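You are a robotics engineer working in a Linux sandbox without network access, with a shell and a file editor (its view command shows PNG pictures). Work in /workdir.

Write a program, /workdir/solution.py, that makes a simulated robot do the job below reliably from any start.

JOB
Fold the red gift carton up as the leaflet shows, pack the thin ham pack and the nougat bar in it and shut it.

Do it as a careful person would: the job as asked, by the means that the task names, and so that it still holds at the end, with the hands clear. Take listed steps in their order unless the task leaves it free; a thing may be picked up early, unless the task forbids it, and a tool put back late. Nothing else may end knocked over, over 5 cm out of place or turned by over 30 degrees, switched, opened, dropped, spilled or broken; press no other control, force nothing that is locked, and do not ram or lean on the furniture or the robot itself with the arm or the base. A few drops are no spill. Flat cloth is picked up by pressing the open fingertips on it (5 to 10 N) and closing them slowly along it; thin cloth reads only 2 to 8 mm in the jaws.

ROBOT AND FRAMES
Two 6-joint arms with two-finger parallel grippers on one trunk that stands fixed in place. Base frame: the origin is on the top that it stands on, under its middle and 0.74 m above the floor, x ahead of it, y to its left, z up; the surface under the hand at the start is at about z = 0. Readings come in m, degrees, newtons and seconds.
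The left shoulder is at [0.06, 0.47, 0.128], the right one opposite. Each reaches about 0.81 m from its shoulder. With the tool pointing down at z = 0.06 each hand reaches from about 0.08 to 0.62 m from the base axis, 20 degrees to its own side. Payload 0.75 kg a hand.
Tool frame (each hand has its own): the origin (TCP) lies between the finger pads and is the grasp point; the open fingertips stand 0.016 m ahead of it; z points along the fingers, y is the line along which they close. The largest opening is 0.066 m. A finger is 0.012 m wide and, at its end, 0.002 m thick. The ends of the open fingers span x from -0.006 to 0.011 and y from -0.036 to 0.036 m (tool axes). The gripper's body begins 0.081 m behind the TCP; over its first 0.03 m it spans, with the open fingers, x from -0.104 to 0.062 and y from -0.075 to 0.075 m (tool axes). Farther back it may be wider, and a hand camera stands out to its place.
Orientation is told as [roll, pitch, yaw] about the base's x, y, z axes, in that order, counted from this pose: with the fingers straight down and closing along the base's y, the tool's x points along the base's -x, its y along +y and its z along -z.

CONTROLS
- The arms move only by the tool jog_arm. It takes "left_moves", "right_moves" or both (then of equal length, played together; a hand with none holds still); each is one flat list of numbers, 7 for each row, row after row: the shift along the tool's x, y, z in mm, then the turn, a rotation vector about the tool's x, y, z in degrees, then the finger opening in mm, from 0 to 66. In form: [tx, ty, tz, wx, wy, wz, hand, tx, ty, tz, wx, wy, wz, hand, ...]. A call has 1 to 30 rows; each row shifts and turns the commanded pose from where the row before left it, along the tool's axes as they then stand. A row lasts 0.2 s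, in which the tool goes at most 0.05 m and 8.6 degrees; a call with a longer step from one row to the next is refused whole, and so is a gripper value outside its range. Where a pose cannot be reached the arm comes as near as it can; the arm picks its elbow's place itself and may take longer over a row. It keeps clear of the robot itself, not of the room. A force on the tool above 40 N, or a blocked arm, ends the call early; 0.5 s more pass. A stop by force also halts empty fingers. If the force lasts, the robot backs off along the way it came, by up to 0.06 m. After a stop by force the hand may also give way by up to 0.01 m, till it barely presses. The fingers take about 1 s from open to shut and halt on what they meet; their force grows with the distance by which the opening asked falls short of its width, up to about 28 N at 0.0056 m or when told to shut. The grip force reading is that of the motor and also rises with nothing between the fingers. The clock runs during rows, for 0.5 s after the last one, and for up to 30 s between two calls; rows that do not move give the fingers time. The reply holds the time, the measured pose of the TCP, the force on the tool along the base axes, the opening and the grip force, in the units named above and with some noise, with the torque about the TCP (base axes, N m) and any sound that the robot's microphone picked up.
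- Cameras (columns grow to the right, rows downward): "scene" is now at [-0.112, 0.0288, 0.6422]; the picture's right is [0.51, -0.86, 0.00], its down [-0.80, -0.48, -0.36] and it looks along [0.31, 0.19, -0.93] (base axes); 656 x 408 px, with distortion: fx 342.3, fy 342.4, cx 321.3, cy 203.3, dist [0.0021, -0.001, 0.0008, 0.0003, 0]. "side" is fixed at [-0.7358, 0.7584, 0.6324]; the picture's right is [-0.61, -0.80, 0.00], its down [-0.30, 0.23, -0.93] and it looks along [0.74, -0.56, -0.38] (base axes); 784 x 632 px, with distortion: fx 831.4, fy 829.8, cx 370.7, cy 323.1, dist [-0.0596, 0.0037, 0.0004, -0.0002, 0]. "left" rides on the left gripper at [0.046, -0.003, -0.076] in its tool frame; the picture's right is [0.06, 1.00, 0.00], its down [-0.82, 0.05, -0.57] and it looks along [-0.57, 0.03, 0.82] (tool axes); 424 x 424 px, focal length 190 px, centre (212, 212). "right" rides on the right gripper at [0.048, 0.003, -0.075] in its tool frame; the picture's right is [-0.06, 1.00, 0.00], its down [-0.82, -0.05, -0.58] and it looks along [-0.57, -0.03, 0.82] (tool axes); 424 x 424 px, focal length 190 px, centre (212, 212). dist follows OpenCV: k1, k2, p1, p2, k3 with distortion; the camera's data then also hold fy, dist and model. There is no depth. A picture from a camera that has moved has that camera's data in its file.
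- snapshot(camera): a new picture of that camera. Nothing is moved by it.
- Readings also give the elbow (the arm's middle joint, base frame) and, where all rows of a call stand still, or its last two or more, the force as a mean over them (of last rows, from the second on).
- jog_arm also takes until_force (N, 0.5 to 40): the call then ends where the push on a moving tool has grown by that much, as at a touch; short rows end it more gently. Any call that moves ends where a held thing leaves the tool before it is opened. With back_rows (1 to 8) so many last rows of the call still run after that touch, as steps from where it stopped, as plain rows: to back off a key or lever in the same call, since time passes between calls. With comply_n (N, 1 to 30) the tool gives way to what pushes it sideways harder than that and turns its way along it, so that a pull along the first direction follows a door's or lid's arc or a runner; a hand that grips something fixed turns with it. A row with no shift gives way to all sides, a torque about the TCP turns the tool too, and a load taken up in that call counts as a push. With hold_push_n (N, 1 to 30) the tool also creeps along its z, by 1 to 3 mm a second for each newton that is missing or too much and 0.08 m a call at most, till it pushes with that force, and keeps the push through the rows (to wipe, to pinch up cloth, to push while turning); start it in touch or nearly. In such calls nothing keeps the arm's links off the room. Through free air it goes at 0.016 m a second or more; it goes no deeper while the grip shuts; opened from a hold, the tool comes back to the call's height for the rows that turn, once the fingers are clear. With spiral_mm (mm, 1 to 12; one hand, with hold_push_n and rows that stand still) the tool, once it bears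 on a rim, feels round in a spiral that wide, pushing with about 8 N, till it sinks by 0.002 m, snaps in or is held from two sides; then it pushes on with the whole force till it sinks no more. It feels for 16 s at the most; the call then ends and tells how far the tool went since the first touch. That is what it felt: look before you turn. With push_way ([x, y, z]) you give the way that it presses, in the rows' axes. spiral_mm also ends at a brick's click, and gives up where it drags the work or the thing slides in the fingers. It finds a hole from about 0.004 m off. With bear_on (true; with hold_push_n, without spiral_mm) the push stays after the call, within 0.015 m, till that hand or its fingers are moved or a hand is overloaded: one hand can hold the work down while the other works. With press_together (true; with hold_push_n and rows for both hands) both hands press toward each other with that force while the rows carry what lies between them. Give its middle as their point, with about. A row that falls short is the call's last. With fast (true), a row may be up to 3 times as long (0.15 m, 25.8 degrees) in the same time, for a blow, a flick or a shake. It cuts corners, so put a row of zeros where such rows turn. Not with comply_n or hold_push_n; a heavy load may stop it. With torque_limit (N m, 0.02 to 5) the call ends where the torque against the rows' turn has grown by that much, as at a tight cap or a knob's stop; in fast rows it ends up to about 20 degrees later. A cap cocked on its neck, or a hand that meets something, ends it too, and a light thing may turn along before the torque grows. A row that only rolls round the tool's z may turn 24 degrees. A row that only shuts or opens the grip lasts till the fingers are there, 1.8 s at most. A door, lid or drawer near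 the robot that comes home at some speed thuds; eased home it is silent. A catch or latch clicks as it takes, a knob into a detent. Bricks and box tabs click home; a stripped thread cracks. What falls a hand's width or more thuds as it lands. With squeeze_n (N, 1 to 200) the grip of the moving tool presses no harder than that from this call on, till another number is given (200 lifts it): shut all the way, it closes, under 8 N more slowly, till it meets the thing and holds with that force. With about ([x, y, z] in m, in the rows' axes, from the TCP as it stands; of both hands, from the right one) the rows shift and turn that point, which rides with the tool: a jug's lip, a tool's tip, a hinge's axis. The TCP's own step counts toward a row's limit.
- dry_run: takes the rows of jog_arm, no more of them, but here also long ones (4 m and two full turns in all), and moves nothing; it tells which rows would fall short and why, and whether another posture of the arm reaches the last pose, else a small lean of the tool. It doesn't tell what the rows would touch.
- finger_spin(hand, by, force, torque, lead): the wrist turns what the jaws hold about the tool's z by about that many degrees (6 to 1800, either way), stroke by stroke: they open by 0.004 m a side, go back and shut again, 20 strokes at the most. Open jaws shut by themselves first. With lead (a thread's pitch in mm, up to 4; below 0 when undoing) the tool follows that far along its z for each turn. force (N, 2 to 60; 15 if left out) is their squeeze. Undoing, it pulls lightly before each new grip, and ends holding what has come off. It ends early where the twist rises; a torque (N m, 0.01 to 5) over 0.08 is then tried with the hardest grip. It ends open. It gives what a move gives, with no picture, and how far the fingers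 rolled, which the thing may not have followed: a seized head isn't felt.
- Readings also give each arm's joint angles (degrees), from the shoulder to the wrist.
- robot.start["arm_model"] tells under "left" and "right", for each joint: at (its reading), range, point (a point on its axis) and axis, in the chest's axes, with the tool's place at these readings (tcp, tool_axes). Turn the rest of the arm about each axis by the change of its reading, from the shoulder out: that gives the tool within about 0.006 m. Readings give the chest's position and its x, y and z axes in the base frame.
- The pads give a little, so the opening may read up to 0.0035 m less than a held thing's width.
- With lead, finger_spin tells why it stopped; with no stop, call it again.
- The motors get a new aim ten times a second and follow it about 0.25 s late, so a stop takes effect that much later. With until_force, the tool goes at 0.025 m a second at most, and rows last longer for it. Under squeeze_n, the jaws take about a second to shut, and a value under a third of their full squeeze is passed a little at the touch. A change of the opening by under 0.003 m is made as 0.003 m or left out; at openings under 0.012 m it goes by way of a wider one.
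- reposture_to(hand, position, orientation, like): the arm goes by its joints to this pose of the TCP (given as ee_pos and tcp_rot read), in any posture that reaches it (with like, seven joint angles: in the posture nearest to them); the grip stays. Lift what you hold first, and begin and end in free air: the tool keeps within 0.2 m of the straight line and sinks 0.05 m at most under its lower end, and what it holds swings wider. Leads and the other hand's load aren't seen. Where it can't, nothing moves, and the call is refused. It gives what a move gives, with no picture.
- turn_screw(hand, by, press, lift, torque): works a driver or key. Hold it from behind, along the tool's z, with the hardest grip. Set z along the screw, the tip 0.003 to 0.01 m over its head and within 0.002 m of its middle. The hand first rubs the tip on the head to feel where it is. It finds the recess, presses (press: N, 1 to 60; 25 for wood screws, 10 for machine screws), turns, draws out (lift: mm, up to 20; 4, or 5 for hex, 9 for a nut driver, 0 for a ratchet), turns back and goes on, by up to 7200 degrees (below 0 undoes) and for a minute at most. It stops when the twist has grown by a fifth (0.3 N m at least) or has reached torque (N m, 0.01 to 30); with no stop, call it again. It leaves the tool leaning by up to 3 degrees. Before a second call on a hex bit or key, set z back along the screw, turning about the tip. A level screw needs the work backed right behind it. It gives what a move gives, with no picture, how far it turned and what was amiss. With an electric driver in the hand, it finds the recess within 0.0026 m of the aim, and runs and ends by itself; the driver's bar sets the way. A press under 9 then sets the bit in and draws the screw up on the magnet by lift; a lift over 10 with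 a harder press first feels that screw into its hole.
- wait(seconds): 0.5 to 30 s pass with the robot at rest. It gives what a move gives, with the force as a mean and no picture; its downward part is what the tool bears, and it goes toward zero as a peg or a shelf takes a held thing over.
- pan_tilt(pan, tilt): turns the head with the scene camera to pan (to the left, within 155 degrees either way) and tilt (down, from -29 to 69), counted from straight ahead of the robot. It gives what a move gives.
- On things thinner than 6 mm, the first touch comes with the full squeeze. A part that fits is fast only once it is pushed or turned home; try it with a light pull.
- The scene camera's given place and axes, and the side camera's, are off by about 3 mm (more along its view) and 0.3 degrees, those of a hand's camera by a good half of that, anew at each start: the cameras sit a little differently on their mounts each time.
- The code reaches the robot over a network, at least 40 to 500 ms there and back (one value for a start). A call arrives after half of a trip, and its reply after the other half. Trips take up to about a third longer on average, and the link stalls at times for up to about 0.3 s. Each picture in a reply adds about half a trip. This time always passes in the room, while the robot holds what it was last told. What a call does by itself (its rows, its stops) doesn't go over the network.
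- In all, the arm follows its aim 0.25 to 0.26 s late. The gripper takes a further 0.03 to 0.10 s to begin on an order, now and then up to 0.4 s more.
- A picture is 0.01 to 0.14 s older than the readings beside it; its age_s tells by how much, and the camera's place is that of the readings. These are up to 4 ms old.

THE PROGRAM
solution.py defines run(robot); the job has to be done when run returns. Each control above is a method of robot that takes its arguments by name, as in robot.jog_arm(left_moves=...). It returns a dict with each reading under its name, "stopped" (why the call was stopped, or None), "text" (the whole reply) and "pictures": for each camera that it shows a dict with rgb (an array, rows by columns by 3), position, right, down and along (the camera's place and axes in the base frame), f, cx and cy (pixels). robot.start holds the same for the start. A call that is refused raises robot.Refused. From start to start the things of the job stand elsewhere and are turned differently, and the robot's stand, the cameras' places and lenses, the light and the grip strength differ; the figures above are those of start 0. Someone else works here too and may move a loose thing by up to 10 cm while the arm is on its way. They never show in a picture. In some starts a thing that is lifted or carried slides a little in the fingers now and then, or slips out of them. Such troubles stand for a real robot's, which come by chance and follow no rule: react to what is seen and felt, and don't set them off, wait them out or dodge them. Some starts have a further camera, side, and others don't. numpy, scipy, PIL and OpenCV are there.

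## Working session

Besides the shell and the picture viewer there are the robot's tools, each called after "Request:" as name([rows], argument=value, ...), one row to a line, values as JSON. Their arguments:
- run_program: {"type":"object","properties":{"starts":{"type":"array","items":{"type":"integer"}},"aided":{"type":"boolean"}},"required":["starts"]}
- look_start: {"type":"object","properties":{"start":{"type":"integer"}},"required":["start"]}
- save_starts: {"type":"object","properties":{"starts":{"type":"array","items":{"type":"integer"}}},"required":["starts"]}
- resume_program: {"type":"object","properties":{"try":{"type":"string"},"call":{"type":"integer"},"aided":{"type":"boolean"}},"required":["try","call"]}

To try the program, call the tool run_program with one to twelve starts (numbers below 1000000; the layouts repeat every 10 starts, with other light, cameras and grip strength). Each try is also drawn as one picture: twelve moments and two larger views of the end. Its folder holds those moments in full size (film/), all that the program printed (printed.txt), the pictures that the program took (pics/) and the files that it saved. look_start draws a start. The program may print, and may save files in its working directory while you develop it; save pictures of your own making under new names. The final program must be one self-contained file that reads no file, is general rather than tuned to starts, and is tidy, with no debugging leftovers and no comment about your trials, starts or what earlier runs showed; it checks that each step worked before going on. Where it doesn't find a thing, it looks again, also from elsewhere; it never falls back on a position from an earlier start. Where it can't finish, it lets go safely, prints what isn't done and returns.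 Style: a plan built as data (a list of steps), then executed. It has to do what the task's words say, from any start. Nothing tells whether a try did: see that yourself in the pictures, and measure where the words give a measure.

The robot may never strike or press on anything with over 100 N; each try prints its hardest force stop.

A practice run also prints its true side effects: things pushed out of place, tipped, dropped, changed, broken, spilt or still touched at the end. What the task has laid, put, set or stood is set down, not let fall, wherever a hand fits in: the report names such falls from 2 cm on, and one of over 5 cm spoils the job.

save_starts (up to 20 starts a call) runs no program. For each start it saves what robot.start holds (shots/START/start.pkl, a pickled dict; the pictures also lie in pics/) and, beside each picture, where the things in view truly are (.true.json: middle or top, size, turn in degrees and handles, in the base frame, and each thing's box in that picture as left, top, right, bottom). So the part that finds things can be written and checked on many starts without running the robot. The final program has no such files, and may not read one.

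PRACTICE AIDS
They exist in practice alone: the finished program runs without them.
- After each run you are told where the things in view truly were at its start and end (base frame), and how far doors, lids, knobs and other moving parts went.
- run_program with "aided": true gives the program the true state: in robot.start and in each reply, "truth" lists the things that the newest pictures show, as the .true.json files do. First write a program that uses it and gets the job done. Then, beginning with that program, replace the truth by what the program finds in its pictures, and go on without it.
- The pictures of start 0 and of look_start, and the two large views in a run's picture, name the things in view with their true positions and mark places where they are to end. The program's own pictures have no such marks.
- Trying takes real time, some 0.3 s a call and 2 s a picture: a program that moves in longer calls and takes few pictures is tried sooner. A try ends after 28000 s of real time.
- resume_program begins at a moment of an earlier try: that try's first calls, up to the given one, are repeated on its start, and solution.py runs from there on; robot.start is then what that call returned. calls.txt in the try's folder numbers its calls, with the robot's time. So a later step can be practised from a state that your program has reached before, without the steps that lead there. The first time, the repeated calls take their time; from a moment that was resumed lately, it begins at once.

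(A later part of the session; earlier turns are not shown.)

```bash
cd /workdir && cat src/a_motion.py
```

```text
"""Fold the gift carton, pack the ham and the nougat in it, and shut it.

Lengths are in mm, angles in degrees and forces in N unless a name says otherwise.
The carton's frame has its origin under the middle of the floor panel, x along the
long walls, y toward the lid and z up.
"""
import re
from copy import copy
from dataclasses import dataclass, replace

import cv2
import numpy as np
from scipy.optimize import least_squares
from scipy.spatial.transform import Rotation

LEFT, RIGHT = "left", "right"
OTHER = {LEFT: RIGHT, RIGHT: LEFT}
SIDE = {LEFT: -1, RIGHT: 1}


class Failed(Exception):
    """A step could not be carried out."""


# ---------------------------------------------------------------- geometry

def turn(x=0.0, y=0.0, z=0.0):
    """Matrix of a rotation vector in degrees."""
    return cv2.Rodrigues(np.radians([float(x), float(y), float(z)]))[0]


def turn_vector(matrix):
    return np.degrees(Rotation.from_matrix(matrix).as_rotvec())


def cos(angle):
    return np.cos(np.radians(angle))


def sin(angle):
    return np.sin(np.radians(angle))


def wrap(angle):
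    return (angle + 180.0) % 360.0 - 180.0


def azimuth(vector):
    return np.degrees(np.arctan2(vector[1], vector[0]))


def on_table(place, point=(0.0, 0.0, 0.0)):
    """Where a point of a thing at `place` (x, y, yaw) is."""
    return np.array([place[0], place[1], 0.0]) + np.asarray(point) @ turn(z=place[2]).T


def apart(place, other):
    """The distance and the angle between two places."""
    return np.hypot(place[0] - other[0], place[1] - other[1]), abs(wrap(place[2] - other[2]))


def aim(camera, lean=0.0, toward=0.0):
    """Tool axes: fingers down, the hand camera on the side `camera` (an azimuth),
    then the gripper's body leant by `lean` toward the azimuth `toward`."""
    return (turn(-lean * sin(toward), lean * cos(toward), 0) @ turn(z=camera)
            @ np.diag([1.0, -1.0, -1.0]))


def tilt(camera, out, front):
    """Tool axes with the gripper's body leant outward and toward the front."""
    return aim(camera, np.hypot(out, front), azimuth((out, -front)))


def rolled(roll, out):
    """Tool axes leant outward, the jaws' line then turned about the lid's hinge."""
    return turn(x=roll) @ aim(0, out, 0)


# ---------------------------------------------------------------- the arms

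SHOULDER = {LEFT: np.array([60.0, 470.0, 128.0]), RIGHT: np.array([60.0, -470.0, 128.0])}
UPPER_ARM, FOREARM, HAND_LENGTH = np.array([60.0, 0.0, 300.0]), 300.0, 199.7
FLANGE = np.array([[0.0, 0.0, 1.0], [0.0, 1.0, 0.0], [-1.0, 0.0, 0.0]])
POINTING_DOWN = np.diag([-1.0, 1.0, -1.0])
FINGERTIP = np.array([3.0, 0.0, 16.0])
OPEN = 66.0
JOINT_SIGN = {LEFT: np.array([-1, 1, 1, -1, 1, -1]), RIGHT: np.ones(6)}
JOINT_LOW = np.array([-172.0, -101.0, 5.0, -172.0, 8.0, -172.0])
JOINT_HIGH = np.array([172.0, 67.0, 175.0, 172.0, 123.0, 172.0])
STIFFNESS = np.radians([108.0, 250.0, 255.0, 53.0, 104.0, 25.0])   # N m per degree
FRICTION_LAG = np.array([0.31, 0.08, 0.48, 0.19, 0.12, 0.32])
LAG_PER_LOAD = np.array([0.0, 0.147, 0.0, 0.0, 0.0, 0.0])


def chain(hand, q):
    """Fingertip, tool axes, joint axes and joint places for the joint angles q."""
    waist = turn(z=q[0])
    upper = waist @ turn(y=q[1])
    fore = upper @ turn(y=q[2] - 90)
    rolled = fore @ turn(x=q[3])
    bent = rolled @ turn(y=q[4])
    axes = bent @ turn(x=q[5]) @ FLANGE
    shoulder = SHOULDER[hand]
    elbow = shoulder + upper @ UPPER_ARM
    wrist = elbow + fore[:, 0] * FOREARM
    tip = wrist + axes[:, 2] * HAND_LENGTH + axes @ FINGERTIP
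    joint_axes = np.array([waist[:, 2], waist[:, 1], waist[:, 1], fore[:, 0], rolled[:, 1], bent[:, 0]])
    return tip, axes, joint_axes, np.array([shoulder, shoulder, elbow, wrist, wrist, wrist])


def forward(hand, q):
    return chain(hand, q)[:2]


def inverse(hand, tip, axes):
    """The joint angles for a pose, with the elbow up and the wrist bent down; None if out of range."""
    wrist = tip - axes @ FINGERTIP - axes[:, 2] * HAND_LENGTH - SHOULDER[hand]
    upper = np.linalg.norm(UPPER_ARM)
    crook = np.degrees(np.arctan2(UPPER_ARM[0], UPPER_ARM[2]))
    stretch = (wrist @ wrist - upper ** 2 - FOREARM ** 2) / (2 * upper * FOREARM)
    if abs(stretch) > 0.985:
        return None
    bend = np.degrees(np.arccos(stretch))
    q0 = azimuth(wrist)
    q1 = np.degrees(np.arctan2(np.hypot(*wrist[:2]), wrist[2])
                    - np.arctan2(FOREARM * sin(bend), upper + FOREARM * stretch)) - crook
    q2 = bend + crook
    m = (turn(z=q0) @ turn(y=q1 + q2 - 90)).T @ axes @ FLANGE.T
    q = np.r_[q0, q1, q2, np.degrees([np.arctan2(m[1, 0], -m[2, 0]), np.arccos(np.clip(m[0, 0], -1, 1)),
                                      np.arctan2(m[0, 1], m[0, 2])])]
    return q if np.all(q > JOINT_LOW) and np.all(q < JOINT_HIGH) else None


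def joint_loads(hand, q, push):
    """Joint torques (N m): from the arm's own weight, and from pushing with the fingertip."""
    tip, axes, joint_axes, places = chain(hand, q)
    shoulder, elbow, wrist = places[0], places[2], places[3]
    centres = np.array([(shoulder + elbow) / 2, (elbow + wrist) / 2, wrist + 0.15 * (elbow - wrist),
                        wrist + 40 * axes[:, 2], tip - axes @ [28, 0, 121]])
    weights = np.array([3.98, 2.84, 1.99, 1.42, 3.41])
    carried = np.arange(1, 6)[None, :] >= np.arange(6)[:, None]
    levers = np.cross(joint_axes[:, None], centres[None] - places[:, None]) / 1000
    return -(levers[..., 2] * carried) @ weights, np.cross(joint_axes, tip - places) @ push / 1000


@dataclass
class To:
    """A waypoint; what is left out stays as it was.

    With `jaw` (a direction) the point is that of the fingertip on that side, not the
    middle between the two. `push` is the force to bear on whatever is there. `free`
    goes there by the joints instead of along a straight line.
    """
    point: object = None
    axes: object = None
    gap: float = None
    push: object = None
    jaw: object = None
    speed: float = 130.0
    seconds: float = 0.0
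    free: bool = False


class Arm:
    """One arm: its calibration, its aim, and the rows that take it to a new aim."""

    def __init__(self, hand, reading):
        self.hand = hand
        self.offset = np.zeros(6)       # true joint angles less the read ones
        self.gap = min(OPEN, 1000 * reading[hand + "_gripper_width"])
        self.adopt(reading)

    def read_pose(self, reading):
        axes = Rotation.from_euler("xyz", reading[self.hand + "_tcp_rot"], degrees=True).as_matrix()
        axes = axes @ POINTING_DOWN
        return 1000 * np.array(reading[self.hand + "_ee_pos"]) + axes @ FINGERTIP, axes

    def read_joints(self, reading):
        coarse = np.delete(reading[self.hand + "_joint angles"], 2) * JOINT_SIGN[self.hand]
        fine = inverse(self.hand, *self.read_pose(reading))
        return coarse if fine is None or np.abs(fine - coarse).max() > 2 else fine

    def adopt(self, reading):
        """Take the measured pose as the aim, as the robot does after a stop."""
        self.q = self.read_joints(reading) + self.offset
        self.sent = self.read_pose(reading)
        self.lag, self.push = np.zeros(6), np.zeros(3)

    def command(self, q, push):
        """The pose to ask for so that the soft arm comes to q and pushes as wanted."""
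        weight, pushing = joint_loads(self.hand, q, push)
        lag = (FRICTION_LAG + LAG_PER_LOAD * np.abs(weight)) * self.lag
        return forward(self.hand, q - self.offset + lag + (pushing - weight) / STIFFNESS)

    def poses_to(self, tip, axes, gap, push, way):
        """The poses to ask for, one for each row, on the way to a new aim."""
        tip0, axes0 = forward(self.hand, self.q)
        q0, gap0, push0 = self.q, self.gap, self.push
        twist = turn_vector(axes0.T @ axes)
        goal = inverse(self.hand, tip, axes)
        if goal is None:
            raise Failed(f"the {self.hand} hand cannot reach {tip.round()}")
        if way.free:
            change = np.abs(goal - q0)
            count = max(change[:3].sum() / 4, change[1:].sum() / 9, np.linalg.norm(twist) / 6)
        else:
            count = np.linalg.norm(twist) / min(7, way.speed / 8)
        count = max(count, np.linalg.norm(tip - tip0) / (0.2 * way.speed),
                    np.linalg.norm(push - push0) / 7, way.seconds / 0.2, 1)
        count = int(np.ceil(count - 1e-6))
        poses = []
        for share in np.arange(1, count + 1) / count:
            if way.free:
                q = q0 + share * (goal - q0)
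            else:
                q = inverse(self.hand, tip0 + share * (tip - tip0), axes0 @ turn(*(share * twist)))
                if q is None or np.abs(q - self.q).max() > 40:
                    raise Failed(f"the {self.hand} hand has no straight way to {tip.round()}")
            self.lag = np.clip(self.lag + (q - self.q) / 0.08, -1, 1)
            self.q, self.gap, self.push = q, gap0 + share * (gap - gap0), push0 + share * (push - push0)
            poses.append((*self.command(q, self.push), self.gap))
        return poses

    def row_toward(self, tip, axes, gap):
        """One row from the last pose sent toward this one, and whether it gets there."""
        tip0, axes0 = self.sent
        centre0 = tip0 - axes0 @ FINGERTIP
        shift, twist = tip - axes @ FINGERTIP - centre0, turn_vector(axes0.T @ axes)
        count = int(max(np.linalg.norm(shift) / 49, np.linalg.norm(twist) / 8.5)) + 1
        axes = axes0 @ turn(*(twist / count))
        self.sent = centre0 + shift / count + axes @ FINGERTIP, axes
        return [round(float(value), 4) for value in (*(axes0.T @ shift / count), *(twist / count), gap)], count == 1


class Rig:
    """Both arms, moved in a frame on the table.

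    In the carton's frame the left hand's waypoints are mirrored, so that +x is each
    hand's own side and one set of figures serves both ends of the carton.
    """

    def __init__(self, robot):
        self.robot = robot
        self.reading, self.clicks = robot.start, 0
        self.arms = {hand: Arm(hand, robot.start) for hand in SIDE}
        self.use_frame()

    def use_frame(self, place=(0.0, 0.0, 0.0), mirrored=False):
        self.origin = on_table(place)
        self.frame = {hand: turn(z=place[2]) @ np.diag([SIDE[hand] if mirrored else 1, 1, 1]) for hand in SIDE}

    def to_base(self, hand, point, axes):
        frame = self.frame[hand]
        return self.origin + frame @ point, frame @ axes @ np.diag([1, round(np.linalg.det(frame)), 1])

    def to_frame(self, hand, point, axes):
        frame = self.frame[hand]
        return frame.T @ (point - self.origin), frame.T @ axes @ np.diag([1, round(np.linalg.det(frame)), 1])

    def pose(self, hand):
        """The middle between the fingertips and the tool's axes, by the latest reading."""
        arm = self.arms[hand]
        return self.to_frame(hand, *forward(hand, arm.read_joints(self.reading) + arm.offset))

    def width(self, hand):
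        return 1000 * self.reading[hand + "_gripper_width"]

    def plan(self, hand, ways):
        """An arm as it is after the waypoints, and the poses that take it through them."""
        arm, poses = copy(self.arms[hand]), []
        for way in ways:
            tip, axes = self.to_frame(hand, *forward(hand, arm.q))
            axes = axes if way.axes is None else way.axes
            gap = arm.gap if way.gap is None else way.gap
            push = arm.push if way.push is None else self.frame[hand] @ np.array(way.push, float)
            if way.point is not None:
                tip = np.array(way.point, float)
                if way.jaw is not None:
                    tip -= axes[:, 1] * np.sign(axes[:, 1] @ way.jaw) * gap / 2
            poses += arm.poses_to(*self.to_base(hand, tip, axes), gap, push, way)
        return arm, poses

    def can_move(self, hand, *ways):
        try:
            self.plan(hand, ways)
        except Failed:
            return False
        return True

    def move(self, hand, *ways, carrying=False, **options):
        """Play the waypoints. Card that leaves the fingers is no reason to stop, unless `carrying`."""
        arm, poses = self.plan(hand, ways)
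        self.arms[hand], done = arm, 0
        while done < len(poses):
            rows, aims = [], []
            while done < len(poses) and len(aims) < 30:
                row, arrived = arm.row_toward(*poses[done])
                rows += row
                aims.append(done)
                done += arrived
            self.note(self.robot.jog_arm(**{hand + "_moves": rows}, **options))
            trouble = self.reading["stopped"] or "".join(re.findall(r"out of reach", self.reading["text"]))
            row = re.search(r"row (\d+).*left the tool", trouble)
            if row and not carrying:
                done = aims[min(int(row[1]), len(aims)) - 1]
                self.send(OTHER[hand], *self.arms[OTHER[hand]].sent)
                self.send(hand, *poses[done][:2])
            elif trouble:
                self.anchor()
                raise Failed(f"a move ended early ({trouble.split(';')[0]})")

    def note(self, reading):
        self.reading = reading
        self.clicks += len(re.findall(r"heard:.*click", reading["text"]))

    def pause(self, seconds):
        self.note(self.robot.wait(seconds=seconds))

    def send(self, hand, tip, axes):
        """Ask for a pose outright: a stop makes both arms forget the one that their rows count from."""
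        self.note(self.robot.reposture_to(
            hand=hand, position=list((tip - axes @ FINGERTIP) / 1000),
            orientation=list(Rotation.from_matrix(axes @ POINTING_DOWN).as_euler("xyz", degrees=True)),
            like=list(self.reading[hand + "_joint angles"])))
        self.arms[hand].sent = tip, axes

    def anchor(self):
        """Have both hands stay where they are."""
        for arm in self.arms.values():
            arm.adopt(self.reading)
        for hand, arm in self.arms.items():
            self.send(hand, *arm.command(arm.q, arm.push))

    def has_room(self, hand, point, axes):
        """Whether the hand gets straight to a pose without meeting the robot's own body."""
        (tip0, axes0), (tip, axes) = self.arms[hand].sent, self.to_base(hand, np.array(point, float), axes)
        shift = axes0.T @ (tip - axes @ FINGERTIP - tip0) + FINGERTIP
        row = [float(value) for value in (*shift, *turn_vector(axes0.T @ axes), OPEN)]
        return "fall short" not in self.robot.dry_run(**{hand + "_moves": row})["text"]
```

```bash
cd /workdir && cat src/b_vision.py src/c_cell.py
```

```text
# ---------------------------------------------------------------- pictures

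CARD_REDNESS, GREY_REDNESS = 0.27, 0.065


def tones(rgb):
    """Brightness and redness, weighted so that the two tell about as much."""
    red, green = rgb[..., 0], rgb[..., 1]
    return np.dstack([0.3 * green, 200 * (red - green) / (red + green + 10)])


class Picture:
    """A picture, balanced on the table's colour, with the place of its camera."""

    def __init__(self, data):
        self.position = 1000 * np.array(data["position"])
        self.axes = Rotation.from_matrix(np.column_stack([data[k] for k in ("right", "down", "along")])).as_matrix()
        self.focal = np.array([data["f"], data.get("fy", data["f"])])
        self.centre = np.array([data["cx"], data["cy"]])
        self.distortion = data.get("dist", np.zeros(5))
        self.rgb = cv2.GaussianBlur(data["rgb"].astype(np.float32), (0, 0), 0.7)
        red, green = self.rgb[..., 0], self.rgb[..., 1]
        redness = (red - green) / (red + green + 10)
        wood = (redness > 0.07) & (redness < 0.22) & (green > 50) & (red < 240)
        ratio = np.median(red[wood] / green[wood]) if wood.mean() > 0.02 else 1.32
        burnt = red > 245
        red *= 1.32 / ratio
        self.excess = red - 1.32 * green
        redness = (red - green) / (red + green + 10)
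        self.tones = tones(self.rgb)
        self.card = (redness > CARD_REDNESS).astype(np.float32)
        self.wood = ((redness > GREY_REDNESS) & (redness <= CARD_REDNESS)).astype(np.float32)
        bare = (redness > GREY_REDNESS) | (green > 140)
        self.clear = (bare & (redness <= CARD_REDNESS) & ~(burnt & (redness > 0.18))).astype(np.float32)

    def moved(self, shift, twist, pivot):
        """The same picture with its camera turned about a point and shifted."""
        picture, rotation = copy(self), turn(*twist)
        picture.position = pivot + rotation @ (self.position - pivot) + shift
        picture.axes = rotation @ self.axes
        return picture

    def project(self, points):
        seen = (points - self.position) @ self.axes
        x, y = np.moveaxis(np.clip(seen[..., :2] / np.maximum(seen[..., 2:], 5), -8, 8), -1, 0)
        k1, k2, p1, p2, k3 = self.distortion
        r = np.minimum(x * x + y * y, 3)
        gain = 1 + r * (k1 + r * (k2 + r * k3))
        return self.centre + self.focal * np.stack([x * gain + 2 * p1 * x * y + p2 * (r + 2 * x * x),
                                                    y * gain + 2 * p2 * x * y + p1 * (r + 2 * y * y)], -1)

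    def from_above(self, layer, middle, yaw, half, step):
        """A layer of the picture as it lies on a level plane round `middle`."""
        grid = np.meshgrid(np.arange(-half[0], half[0] + 0.01, step), np.arange(-half[1], half[1] + 0.01, step), [0.0])
        pixels = self.project(np.stack(grid, -1)[:, :, 0] @ turn(z=yaw).T + middle)
        return sample(layer, pixels)


def sample(layer, pixels):
    return cv2.remap(layer, pixels.astype(np.float32), None, cv2.INTER_LINEAR)


def overlap(image, template):
    return cv2.matchTemplate(image, template, cv2.TM_CCORR)


def likeness(image, template):
    """Correlation with the template, marked down where the pattern is much fainter."""
    strength = cv2.matchTemplate(image, template, cv2.TM_CCOEFF) / np.sum((template - template.mean((0, 1))) ** 2)
    return cv2.matchTemplate(image, template, cv2.TM_CCOEFF_NORMED) * np.clip(strength / 0.6, 0, 1)


def search(picture, layer, template, step, middle, reach, yaws, match):
    """Score and place (x, y, yaw) of the best match of a template seen from above."""
    reach = step * np.ceil(reach / step)
    half = reach + step * (np.array(template.shape[1::-1]) - 1) / 2
    best = (-np.inf, None)
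    for yaw in yaws:
        _, score, _, peak = cv2.minMaxLoc(match(picture.from_above(layer, middle, yaw, half, step), template))
        if score > best[0]:
            spot = middle[:2] + turn(z=yaw)[:2, :2] @ (step * np.array(peak) - reach)
            best = score, np.array([*spot, wrap(yaw)])
    return best


# ---------------------------------------------------------------- the carton

CARD = 3.0
MIDDLE = np.array([0.0, 45.0, 0.0])     # of the flat blank


def lay_out_panels():
    """Each panel's parent, a point and the axis of its hinge, and its outline on the flat blank."""
    def whole(half):
        return half + [(-x, y) for x, y in reversed(half)]

    panels = {
        "floor": (None, (0, 43.5), (-1, 0), whole([(85.6, -43.5), (85.6, 43.5)])),
        "front": ("floor", (0, -43.5), (-1, 0),
                  whole([(3, -86), (8.5, -90), (11, -96.4), (82.3, -96.4), (82.3, -43.5)])),
        "back": (None, (0, 43.5), (1, 0), whole([(82.3, 43.5), (82.3, 96.5)])),
        "lid": ("back", (0, 96.5), (1, 0), whole([(74.3, 96.5), (74.3, 180.3)])),
        "tuck": ("lid", (0, 180.3), (1, 0),
                 whole([(69.8, 180.3), (69.8, 206), (68.2, 213), (64.5, 219.5), (57, 225.5), (45, 228)])),
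    }
    ear = [(82.3, 47), (118, 47), (122.2, 52), (122.2, 78.5), (97, 93.8), (82.3, 95)]
    wing = [(74.3, 99), (82.8, 101), (90.8, 104.5), (98.5, 110.5), (108.5, 120.8), (118.5, 135.5),
            (118.3, 158.8), (74.3, 174.5)]
    for hand, side in SIDE.items():
        for name, parent, outline in (
                ("front ear", "front", [(x, -y) for x, y in ear]), ("back ear", "back", ear), ("wing", "lid", wing),
                ("outer wall", "floor", [(85.6, -45), (138.7, -45), (138.7, 45), (85.6, 45)]),
                ("wall top", f"{hand} outer wall", [(138.7, -41), (145.5, -41), (145.5, 41), (138.7, 41)]),
                ("inner wall", f"{hand} wall top", [(145.5, -41), (196.8, -37.8), (196.8, 37.8), (145.5, 41)])):
            panels[f"{hand} {name}"] = (parent, (side * outline[0][0], 0), (0, -side),
                                        [(side * x, y) for x, y in outline])
    return panels


PANELS = lay_out_panels()
PLACE = ("x", "y", "yaw")
CAMERA = ("shift x", "shift y", "shift z", "twist x", "twist y", "twist z")


def flat_blank(place):
    """A shape: the carton's place, the angle at each panel's hinge, and a correction of the camera."""
    return {**dict.fromkeys((*PANELS, *CAMERA), 0.0), **dict(zip(PLACE, place))}


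def place_of(shape):
    return np.array([shape[key] for key in PLACE])


def rim(outline):
    """Points along an outline, each with a second one a millimetre farther out."""
    corners = np.array(outline, float)
    edges = np.roll(corners, -1, 0) - corners
    sense = np.sign(np.sum(corners[:, 0] * edges[:, 1] - corners[:, 1] * edges[:, 0]))
    points = []
    for corner, edge in zip(corners, edges):
        length = np.linalg.norm(edge)
        count, along = int(length / 5) + 1, edge / length
        for share in (np.arange(count) + 0.5) / count:
            points.append(corner + share * edge + [[0, 0], [sense * along[1], -sense * along[0]], along])
    return np.array(points)


RIMS = {name: rim(panel[3]) for name, panel in PANELS.items()}


def faces(shape, picture, outlines):
    """Where the given points of each panel lie, on the face that looks toward the camera."""
    poses, found = {None: (turn(z=shape["yaw"]), np.array([shape["x"], shape["y"], 0.0]))}, []
    for name, (parent, point, axis, _) in PANELS.items():
        rotation, origin = poses[parent]
        hinge, pivot = turn(axis[0] * shape[name], axis[1] * shape[name]), np.array([*point, CARD / 2])
        rotation, origin = poses[name] = rotation @ hinge, origin + rotation @ (pivot - hinge @ pivot)
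        upper = rotation[:, 2] @ (picture.position - origin) > CARD / 2
        found.append(outlines[name] @ rotation[:, :2].T + origin + rotation[:, 2] * CARD * upper)
    return found


def silhouette(shape, picture, scale=1):
    mask = np.zeros(np.multiply(picture.card.shape, scale), np.uint8)
    for face in faces(shape, picture, {name: np.array(panel[3]) for name, panel in PANELS.items()}):
        cv2.fillPoly(mask, [np.round(8 * scale * picture.project(face)).astype(np.int32)], 1, shift=3)
    return mask


def agreement(shape, picture):
    """Card less bare table within the shape's silhouette, in square millimetres."""
    pixel = np.linalg.norm(picture.position - [shape["x"], shape["y"], 0]) / picture.focal[0]
    return pixel ** 2 * np.sum(silhouette(shape, picture) * (picture.card - picture.clear))


def corrected(picture, shape):
    change = np.array([shape[key] for key in CAMERA])
    return picture.moved(change[:3], change[3:], picture.position)


def find_edges(shape, picture, reach):
    """For the rim points on the silhouette: index, normal, and the nearest edge of red card.

    Also gives how many of them aren't hidden by a hand.
    """
    picture = corrected(picture, shape)
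    points = np.concatenate(faces(shape, picture, RIMS))
    at, outward, along = np.moveaxis(picture.project(points), 1, 0)
    normal = (along - at) @ [[0, -1], [1, 0]]
    normal /= np.linalg.norm(normal, axis=1, keepdims=True) + 1e-9
    normal *= np.sign(np.sum(normal * (outward - at), 1, keepdims=True))
    scale = 4
    inside = sample(silhouette(shape, picture, scale).astype(np.float32),
                    scale * (at[:, None] + normal[:, None] * np.array([-3, -1.5, 0.6, 2, 4])[:, None]))
    chosen = np.flatnonzero((inside[:, :2].min(1) > 0.5) & (inside[:, 2:].max(1) < 0.5))
    if len(chosen) == 0:
        return chosen, normal[chosen], at[chosen], 0
    at, normal = at[chosen], normal[chosen]
    steps = np.arange(-reach, reach + 0.1, 0.5)

    def profile(layer, shift):
        return sample(layer, at[:, None] + normal[:, None] * (steps[:, None] + shift))

    fall = profile(picture.excess, -1) - profile(picture.excess, 1)
    likely = fall * (profile(picture.card, -2) > 0.5) * (profile(picture.clear, 3) + profile(picture.clear, 4) > 1)
    likely[:, 1:-1] *= fall[:, 1:-1] >= np.maximum(fall[:, :-2], fall[:, 2:])
    peak = np.argmax((likely * np.exp(-(steps / reach / 1.5) ** 2))[:, 1:-1], 1) + 1
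    rows = np.arange(len(peak))
    before, top, after = (fall[rows, peak + i] for i in (-1, 0, 1))
    good = likely[rows, peak] > 6
    offset = steps[peak] + 0.25 * (before - after) / np.minimum(before - 2 * top + after, -1e-6)
    known = picture.card + picture.clear
    in_view = np.minimum(profile(known, -2), profile(known, 4))[:, len(steps) // 2] > 0.9
    return chosen[good], normal[good], (at + normal * offset[:, None])[good], np.sum(in_view | good)


def fit(shape, pictures, spreads, reaches=(7, 4, 2.5, 2)):
    """Fit the figures named in `spreads` to the carton's outline.

    Gives the new shape, the number of rim points that lie on an edge, and their share
    of those in view.
    """
    def changed(steps):
        return {**shape, **{key: shape[key] + step * spreads[key] for key, step in zip(spreads, steps)}}

    def misses(steps):
        trial, found = changed(steps), []
        for picture, (chosen, normal, edge, _) in zip(pictures, edges):
            picture = corrected(picture, trial)
            points = np.concatenate(faces(trial, picture, RIMS))[chosen, 0]
            found.append(np.sum((picture.project(points) - edge) * normal, 1))
        return np.concatenate(found)

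    steps = np.zeros(len(spreads))
    for reach in reaches:
        edges = [find_edges(changed(steps), picture, reach) for picture in pictures]
        for _ in range(3):
            miss = misses(steps)
            slopes = np.array([(misses(steps + 0.01 * unit) - miss) / 0.01 for unit in np.eye(len(steps))])
            weighted = slopes / (1 + (4 * miss / reach) ** 2)
            steps -= np.linalg.solve(weighted @ slopes.T + np.eye(len(steps)), weighted @ miss + steps)
    on_edge = np.sum(np.abs(misses(steps)) < 1)
    return changed(steps), on_edge, on_edge / max(1, sum(edge[3] for edge in edges))


def find_carton(shape, picture, reach, turning, step=5.0):
    """The shape shifted by up to `reach` and turned by up to `turning` to where it fits best."""
    middle, best = np.array([shape["x"], shape["y"], CARD]), (-np.inf, None)
    for yaw in shape["yaw"] + np.arange(-turning, turning + 1, 5):
        mask = silhouette({**shape, "yaw": yaw}, picture).astype(np.float32)
        template = picture.from_above(mask, middle, 0, (280, 280), step)
        score, spot = search(picture, picture.card - picture.clear, template, step, middle, reach, [0], overlap)
        if score > best[0]:
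            best = score, {**shape, "x": spot[0], "y": spot[1], "yaw": wrap(yaw)}
    return best[1]


# ---------------------------------------------------------------- the goods

@dataclass(frozen=True)
class Goods:
    """A thing to pack: its size, and its top as coloured patches (x from, x to, y from, y to)."""
    name: str
    size: tuple
    patches: tuple

    def template(self, step, margin):
        half = step * np.round((np.array(self.size[:2]) / 2 + margin) / step)
        x, y = np.meshgrid(np.arange(-half[0], half[0] + 0.01, step / 4), np.arange(-half[1], half[1] + 0.01, step / 4))
        image = np.full((*x.shape, 3), (100, 76, 56), np.float32)
        for (x0, x1, y0, y1), colour in self.patches:
            image[(x > x0) & (x < x1) & (y > y0) & (y < y1)] = colour
        return tones(cv2.GaussianBlur(image, (0, 0), 3)[::4, ::4])

    def find(self, picture, middle, reach, yaws, step, margin=8):
        """Score and place of the best likeness round `middle`, a point at the height of its top."""
        return search(picture, picture.tones, self.template(step, margin), step, np.array(middle, float), reach, yaws,
                      likeness)


HAM = Goods("ham pack", (110, 38, 17), (((-55, 55, -18, 18), (135, 55, 55)), ((-53, 53, 12, 18), (195, 175, 150)),
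                                        ((-24, 12, -14, 12), (55, 50, 45))))
NOUGAT = Goods("nougat bar", (115, 34, 16), (((-57, 57, -17, 17), (205, 195, 170)),
                                             ((-57, -27, -17, 17), (55, 100, 55)), ((-18, 51, -9, 11), (175, 145, 125))))


# ---------------------------------------------------------------- arms and cameras together

SCENE = "scene"
WORK_PLACE = np.array([300.0, 0.0, -88.0])
LOOKOUTS = (((230, -40, 260), aim(0, 15, 0)), ((450, -20, 230), aim(-90, 5, -90)), ((250, -130, 240), aim(0)))
SPREADS = {"x": 6, "y": 6, "yaw": 3, "front": 2, "back": 4, "lid": 8, "tuck": 8, "left wing": 5, "right wing": 5}


class Cell(Rig):
    """The arms, the cameras with their calibration, and what is known of the carton."""

    def __init__(self, robot):
        super().__init__(robot)
        self.mounts = {}
        for hand, arm in self.arms.items():
            tip, axes = arm.read_pose(robot.start)
            picture = Picture(robot.start["pictures"][hand])
            self.mounts[hand] = axes.T @ (picture.position - tip), axes.T @ picture.axes
        self.camera_errors = {camera: np.zeros(6) for camera in (LEFT, RIGHT, SCENE)}
        self.shape = None                   # the carton as it was last seen
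        self.folds = {}                     # the angles that its hinges are taken to have
        self.holds = dict.fromkeys(SIDE)    # where each hand holds it down
        self.places = {}                    # where the goods were last seen

    def camera_pose(self, hand, q, error):
        tip, axes = forward(hand, q)
        offset, mount = self.mounts[hand]
        return tip + axes @ (offset + error[:3]), axes @ turn(*error[3:]) @ mount

    def picture(self, camera):
        """A new picture, with its camera where calibration puts it."""
        picture = Picture(self.robot.snapshot(camera=camera)["pictures"][camera])
        error = self.camera_errors[camera]
        if camera == SCENE:
            return picture.moved(error[:3], error[3:], picture.position)
        arm, (offset, mount) = self.arms[camera], self.mounts[camera]
        axes = picture.axes @ mount.T
        read = arm.read_joints(self.reading)
        joints = inverse(camera, picture.position - axes @ offset, axes)
        picture.joints = read if joints is None else joints
        picture.position, picture.axes = self.camera_pose(camera, picture.joints + arm.offset, error)
        return picture

    def fit_carton(self, shape, pictures, loose):
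        """The carton near `shape`, or None; each hinge in `loose` may be at any of its angles."""
        for hinge, angles in loose.items():
            angle = max(angles, key=lambda angle: sum(agreement({**shape, hinge: angle}, p) for p in pictures)
                        - 0.5 * abs(angle - shape[hinge]))
            shape = {**shape, hinge: angle}
        shape, points, share = fit(shape, pictures, {**SPREADS, **dict.fromkeys(loose, 8)})
        return shape if points > 45 and share > 0.6 else None

    def look(self, loose=None, cameras=(SCENE,)):
        """Find the carton anew, and let waypoints count from it."""
        shape = {**flat_blank(place_of(self.shape)), **self.folds}
        if shape["back"] < 30 and not any(spot and spot.on_floor for spot in self.holds.values()):
            shape.update(floor=shape["back"], back=0)       # it rests on the lid, with the floor in the air
        pictures = [self.picture(camera) for camera in cameras]
        found = self.fit_carton(shape, pictures, loose or {})
        for reach, turning in ((150, 45), (300, 180)):
            found = found or self.fit_carton(find_carton(shape, pictures[0], reach, turning), pictures, loose or {})
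        if found is None:
            raise Failed("the carton isn't seen in the shape that it should have")
        self.shape = found
        self.use_carton_frame()
        return found

    def use_carton_frame(self):
        self.use_frame(place_of(self.shape), mirrored=True)

    def park(self, hand):
        """Take a hand that is in free air up and out to its own side."""
        self.use_frame(WORK_PLACE, mirrored=True)
        tip, _ = self.pose(hand)
        self.move(hand, To((*tip[:2], max(tip[2], 110)), push=(0, 0, 0)), To((340, 10, 190), aim(0, 15, 0), free=True))
        if self.shape:
            self.use_carton_frame()

    def survey(self):
        """Pictures of the whole table, one after another: the head's, then the hands' from above."""
        yield self.picture(SCENE)
        for hand in SIDE:
            for point, axes in LOOKOUTS:
                self.use_frame(WORK_PLACE, mirrored=True)
                self.move(hand, To(point, axes, OPEN, free=True), To(seconds=0.4))
                picture = self.picture(hand)
                self.park(hand)
                yield picture


# ---------------------------------------------------------------- finding the blank, and calibration

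# Views of the flat blank: the camera's side, the hand's lean, where it leans, the distance.
VIEWS = ((90, 25, -60, 240), (90, 20, 60, 240), (45, 40, -45, 230), (0, 35, 45, 250), (0, 50, 0, 270),
         (-60, 40, -45, 280), (-90, 55, 25, 260), (-110, 50, 0, 300), (-120, 25, -60, 300))
SIGHT = np.array([-0.28, 0.0, 0.96])    # the hand camera's best line of sight, in the tool's axes


def find_blank(cell, attempt):
    cell.robot.pan_tilt(pan=0, tilt=58)
    cell.anchor()
    for hand in SIDE:
        cell.park(hand)
    for picture in cell.survey():
        cell.shape = cell.fit_carton(find_carton(flat_blank((250, 0, 0)), picture, 400, 180), [picture], {})
        if cell.shape:
            return
    raise Failed("the flat carton isn't seen")


def sight_blank(cell, hand, views):
    """Joint angles, and the camera's place and axes in the blank's frame, for each view in reach."""
    blank = flat_blank(place_of(cell.shape))
    middle = on_table(place_of(blank), MIDDLE)
    outward = SIDE[hand] * (SHOULDER[hand] + [200, 0, 0] - middle)
    cell.use_frame((*middle[:2], azimuth(outward)), mirrored=True)
    sightings = []
    for camera, lean, toward, distance in views:
        axes = aim(camera, lean, toward)
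        tip = [20, -10, 0] - axes @ (distance * SIGHT + cell.mounts[hand][0])
        wrist = cell.to_base(hand, tip - 215 * axes[:, 2], axes)[0]
        ways = To(tip, axes, OPEN, free=True), To(seconds=0.4)
        if wrist[0] > 480 or np.linalg.norm((wrist - SHOULDER[hand])[:2]) < 130 or not cell.can_move(hand, *ways):
            continue
        cell.move(hand, *ways)
        picture = cell.picture(hand)
        shape, points, share = fit(find_carton(blank, picture, 70, 10), [picture],
                                   dict(zip(CAMERA, (15, 15, 15, 4, 4, 4))), (20, 12, 7, 4, 2.5, 2))
        if points > 100 and share > 0.7:
            seen, rotation = corrected(picture, shape), turn(z=-shape["yaw"])
            sightings.append((picture.joints, rotation @ (seen.position - on_table(place_of(shape))),
                              rotation @ seen.axes))
    cell.park(hand)
    return sightings


def calibrate(cell, attempt, views, least):
    """Find the joints' offsets and the cameras' errors from views of the flat blank."""
    before = place_of(cell.look())
    sightings = {hand: sight_blank(cell, hand, views) for hand in SIDE}
    picture = cell.picture(SCENE)
    if max(apart(place_of(cell.look()), before)) > 2 or min(map(len, sightings.values())) < least:
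        raise Failed("too few steady views of the blank")
    arm_spreads = [3, 3, 3, 3, 3, 3, 2, 2, 2, 0.2, 0.2, 0.2]
    spreads = np.array([4, 4, 0.5, *arm_spreads, *arm_spreads])

    def misses(steps):
        figures, found = steps * spreads, [steps]
        place = before + figures[:3]
        for hand, errors in zip(SIDE, figures[3:].reshape(2, 12)):
            for joints, position, axes in sightings[hand]:
                model_position, model_axes = cell.camera_pose(hand, joints + errors[:6], errors[6:])
                position, axes = on_table(place, position), turn(z=place[2]) @ axes
                found += [(position - model_position + (axes - model_axes) @ [0, -60, 170]) / 0.7,
                          turn_vector(axes @ model_axes.T) / 0.2]
        return np.concatenate(found)

    result = least_squares(misses, np.zeros(len(spreads)), loss="soft_l1", f_scale=2)
    if np.median(np.abs(result.fun[len(spreads):])) > 2:
        raise Failed("the views of the blank don't agree")
    figures = result.x * spreads
    for hand, errors in zip(SIDE, figures[3:].reshape(2, 12)):
        arm = cell.arms[hand]
        arm.q, arm.offset, cell.camera_errors[hand] = arm.q + errors[:6] - arm.offset, errors[:6], errors[6:]
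    cell.shape = flat_blank(before + figures[:3])
    shape, _, _ = fit(cell.shape, [picture], dict(zip(CAMERA, (3, 3, 4, 0.3, 0.3, 0.3))))
    cell.camera_errors[SCENE] = cell.camera_errors[SCENE] + [shape[key] for key in CAMERA]
    cell.use_carton_frame()
```

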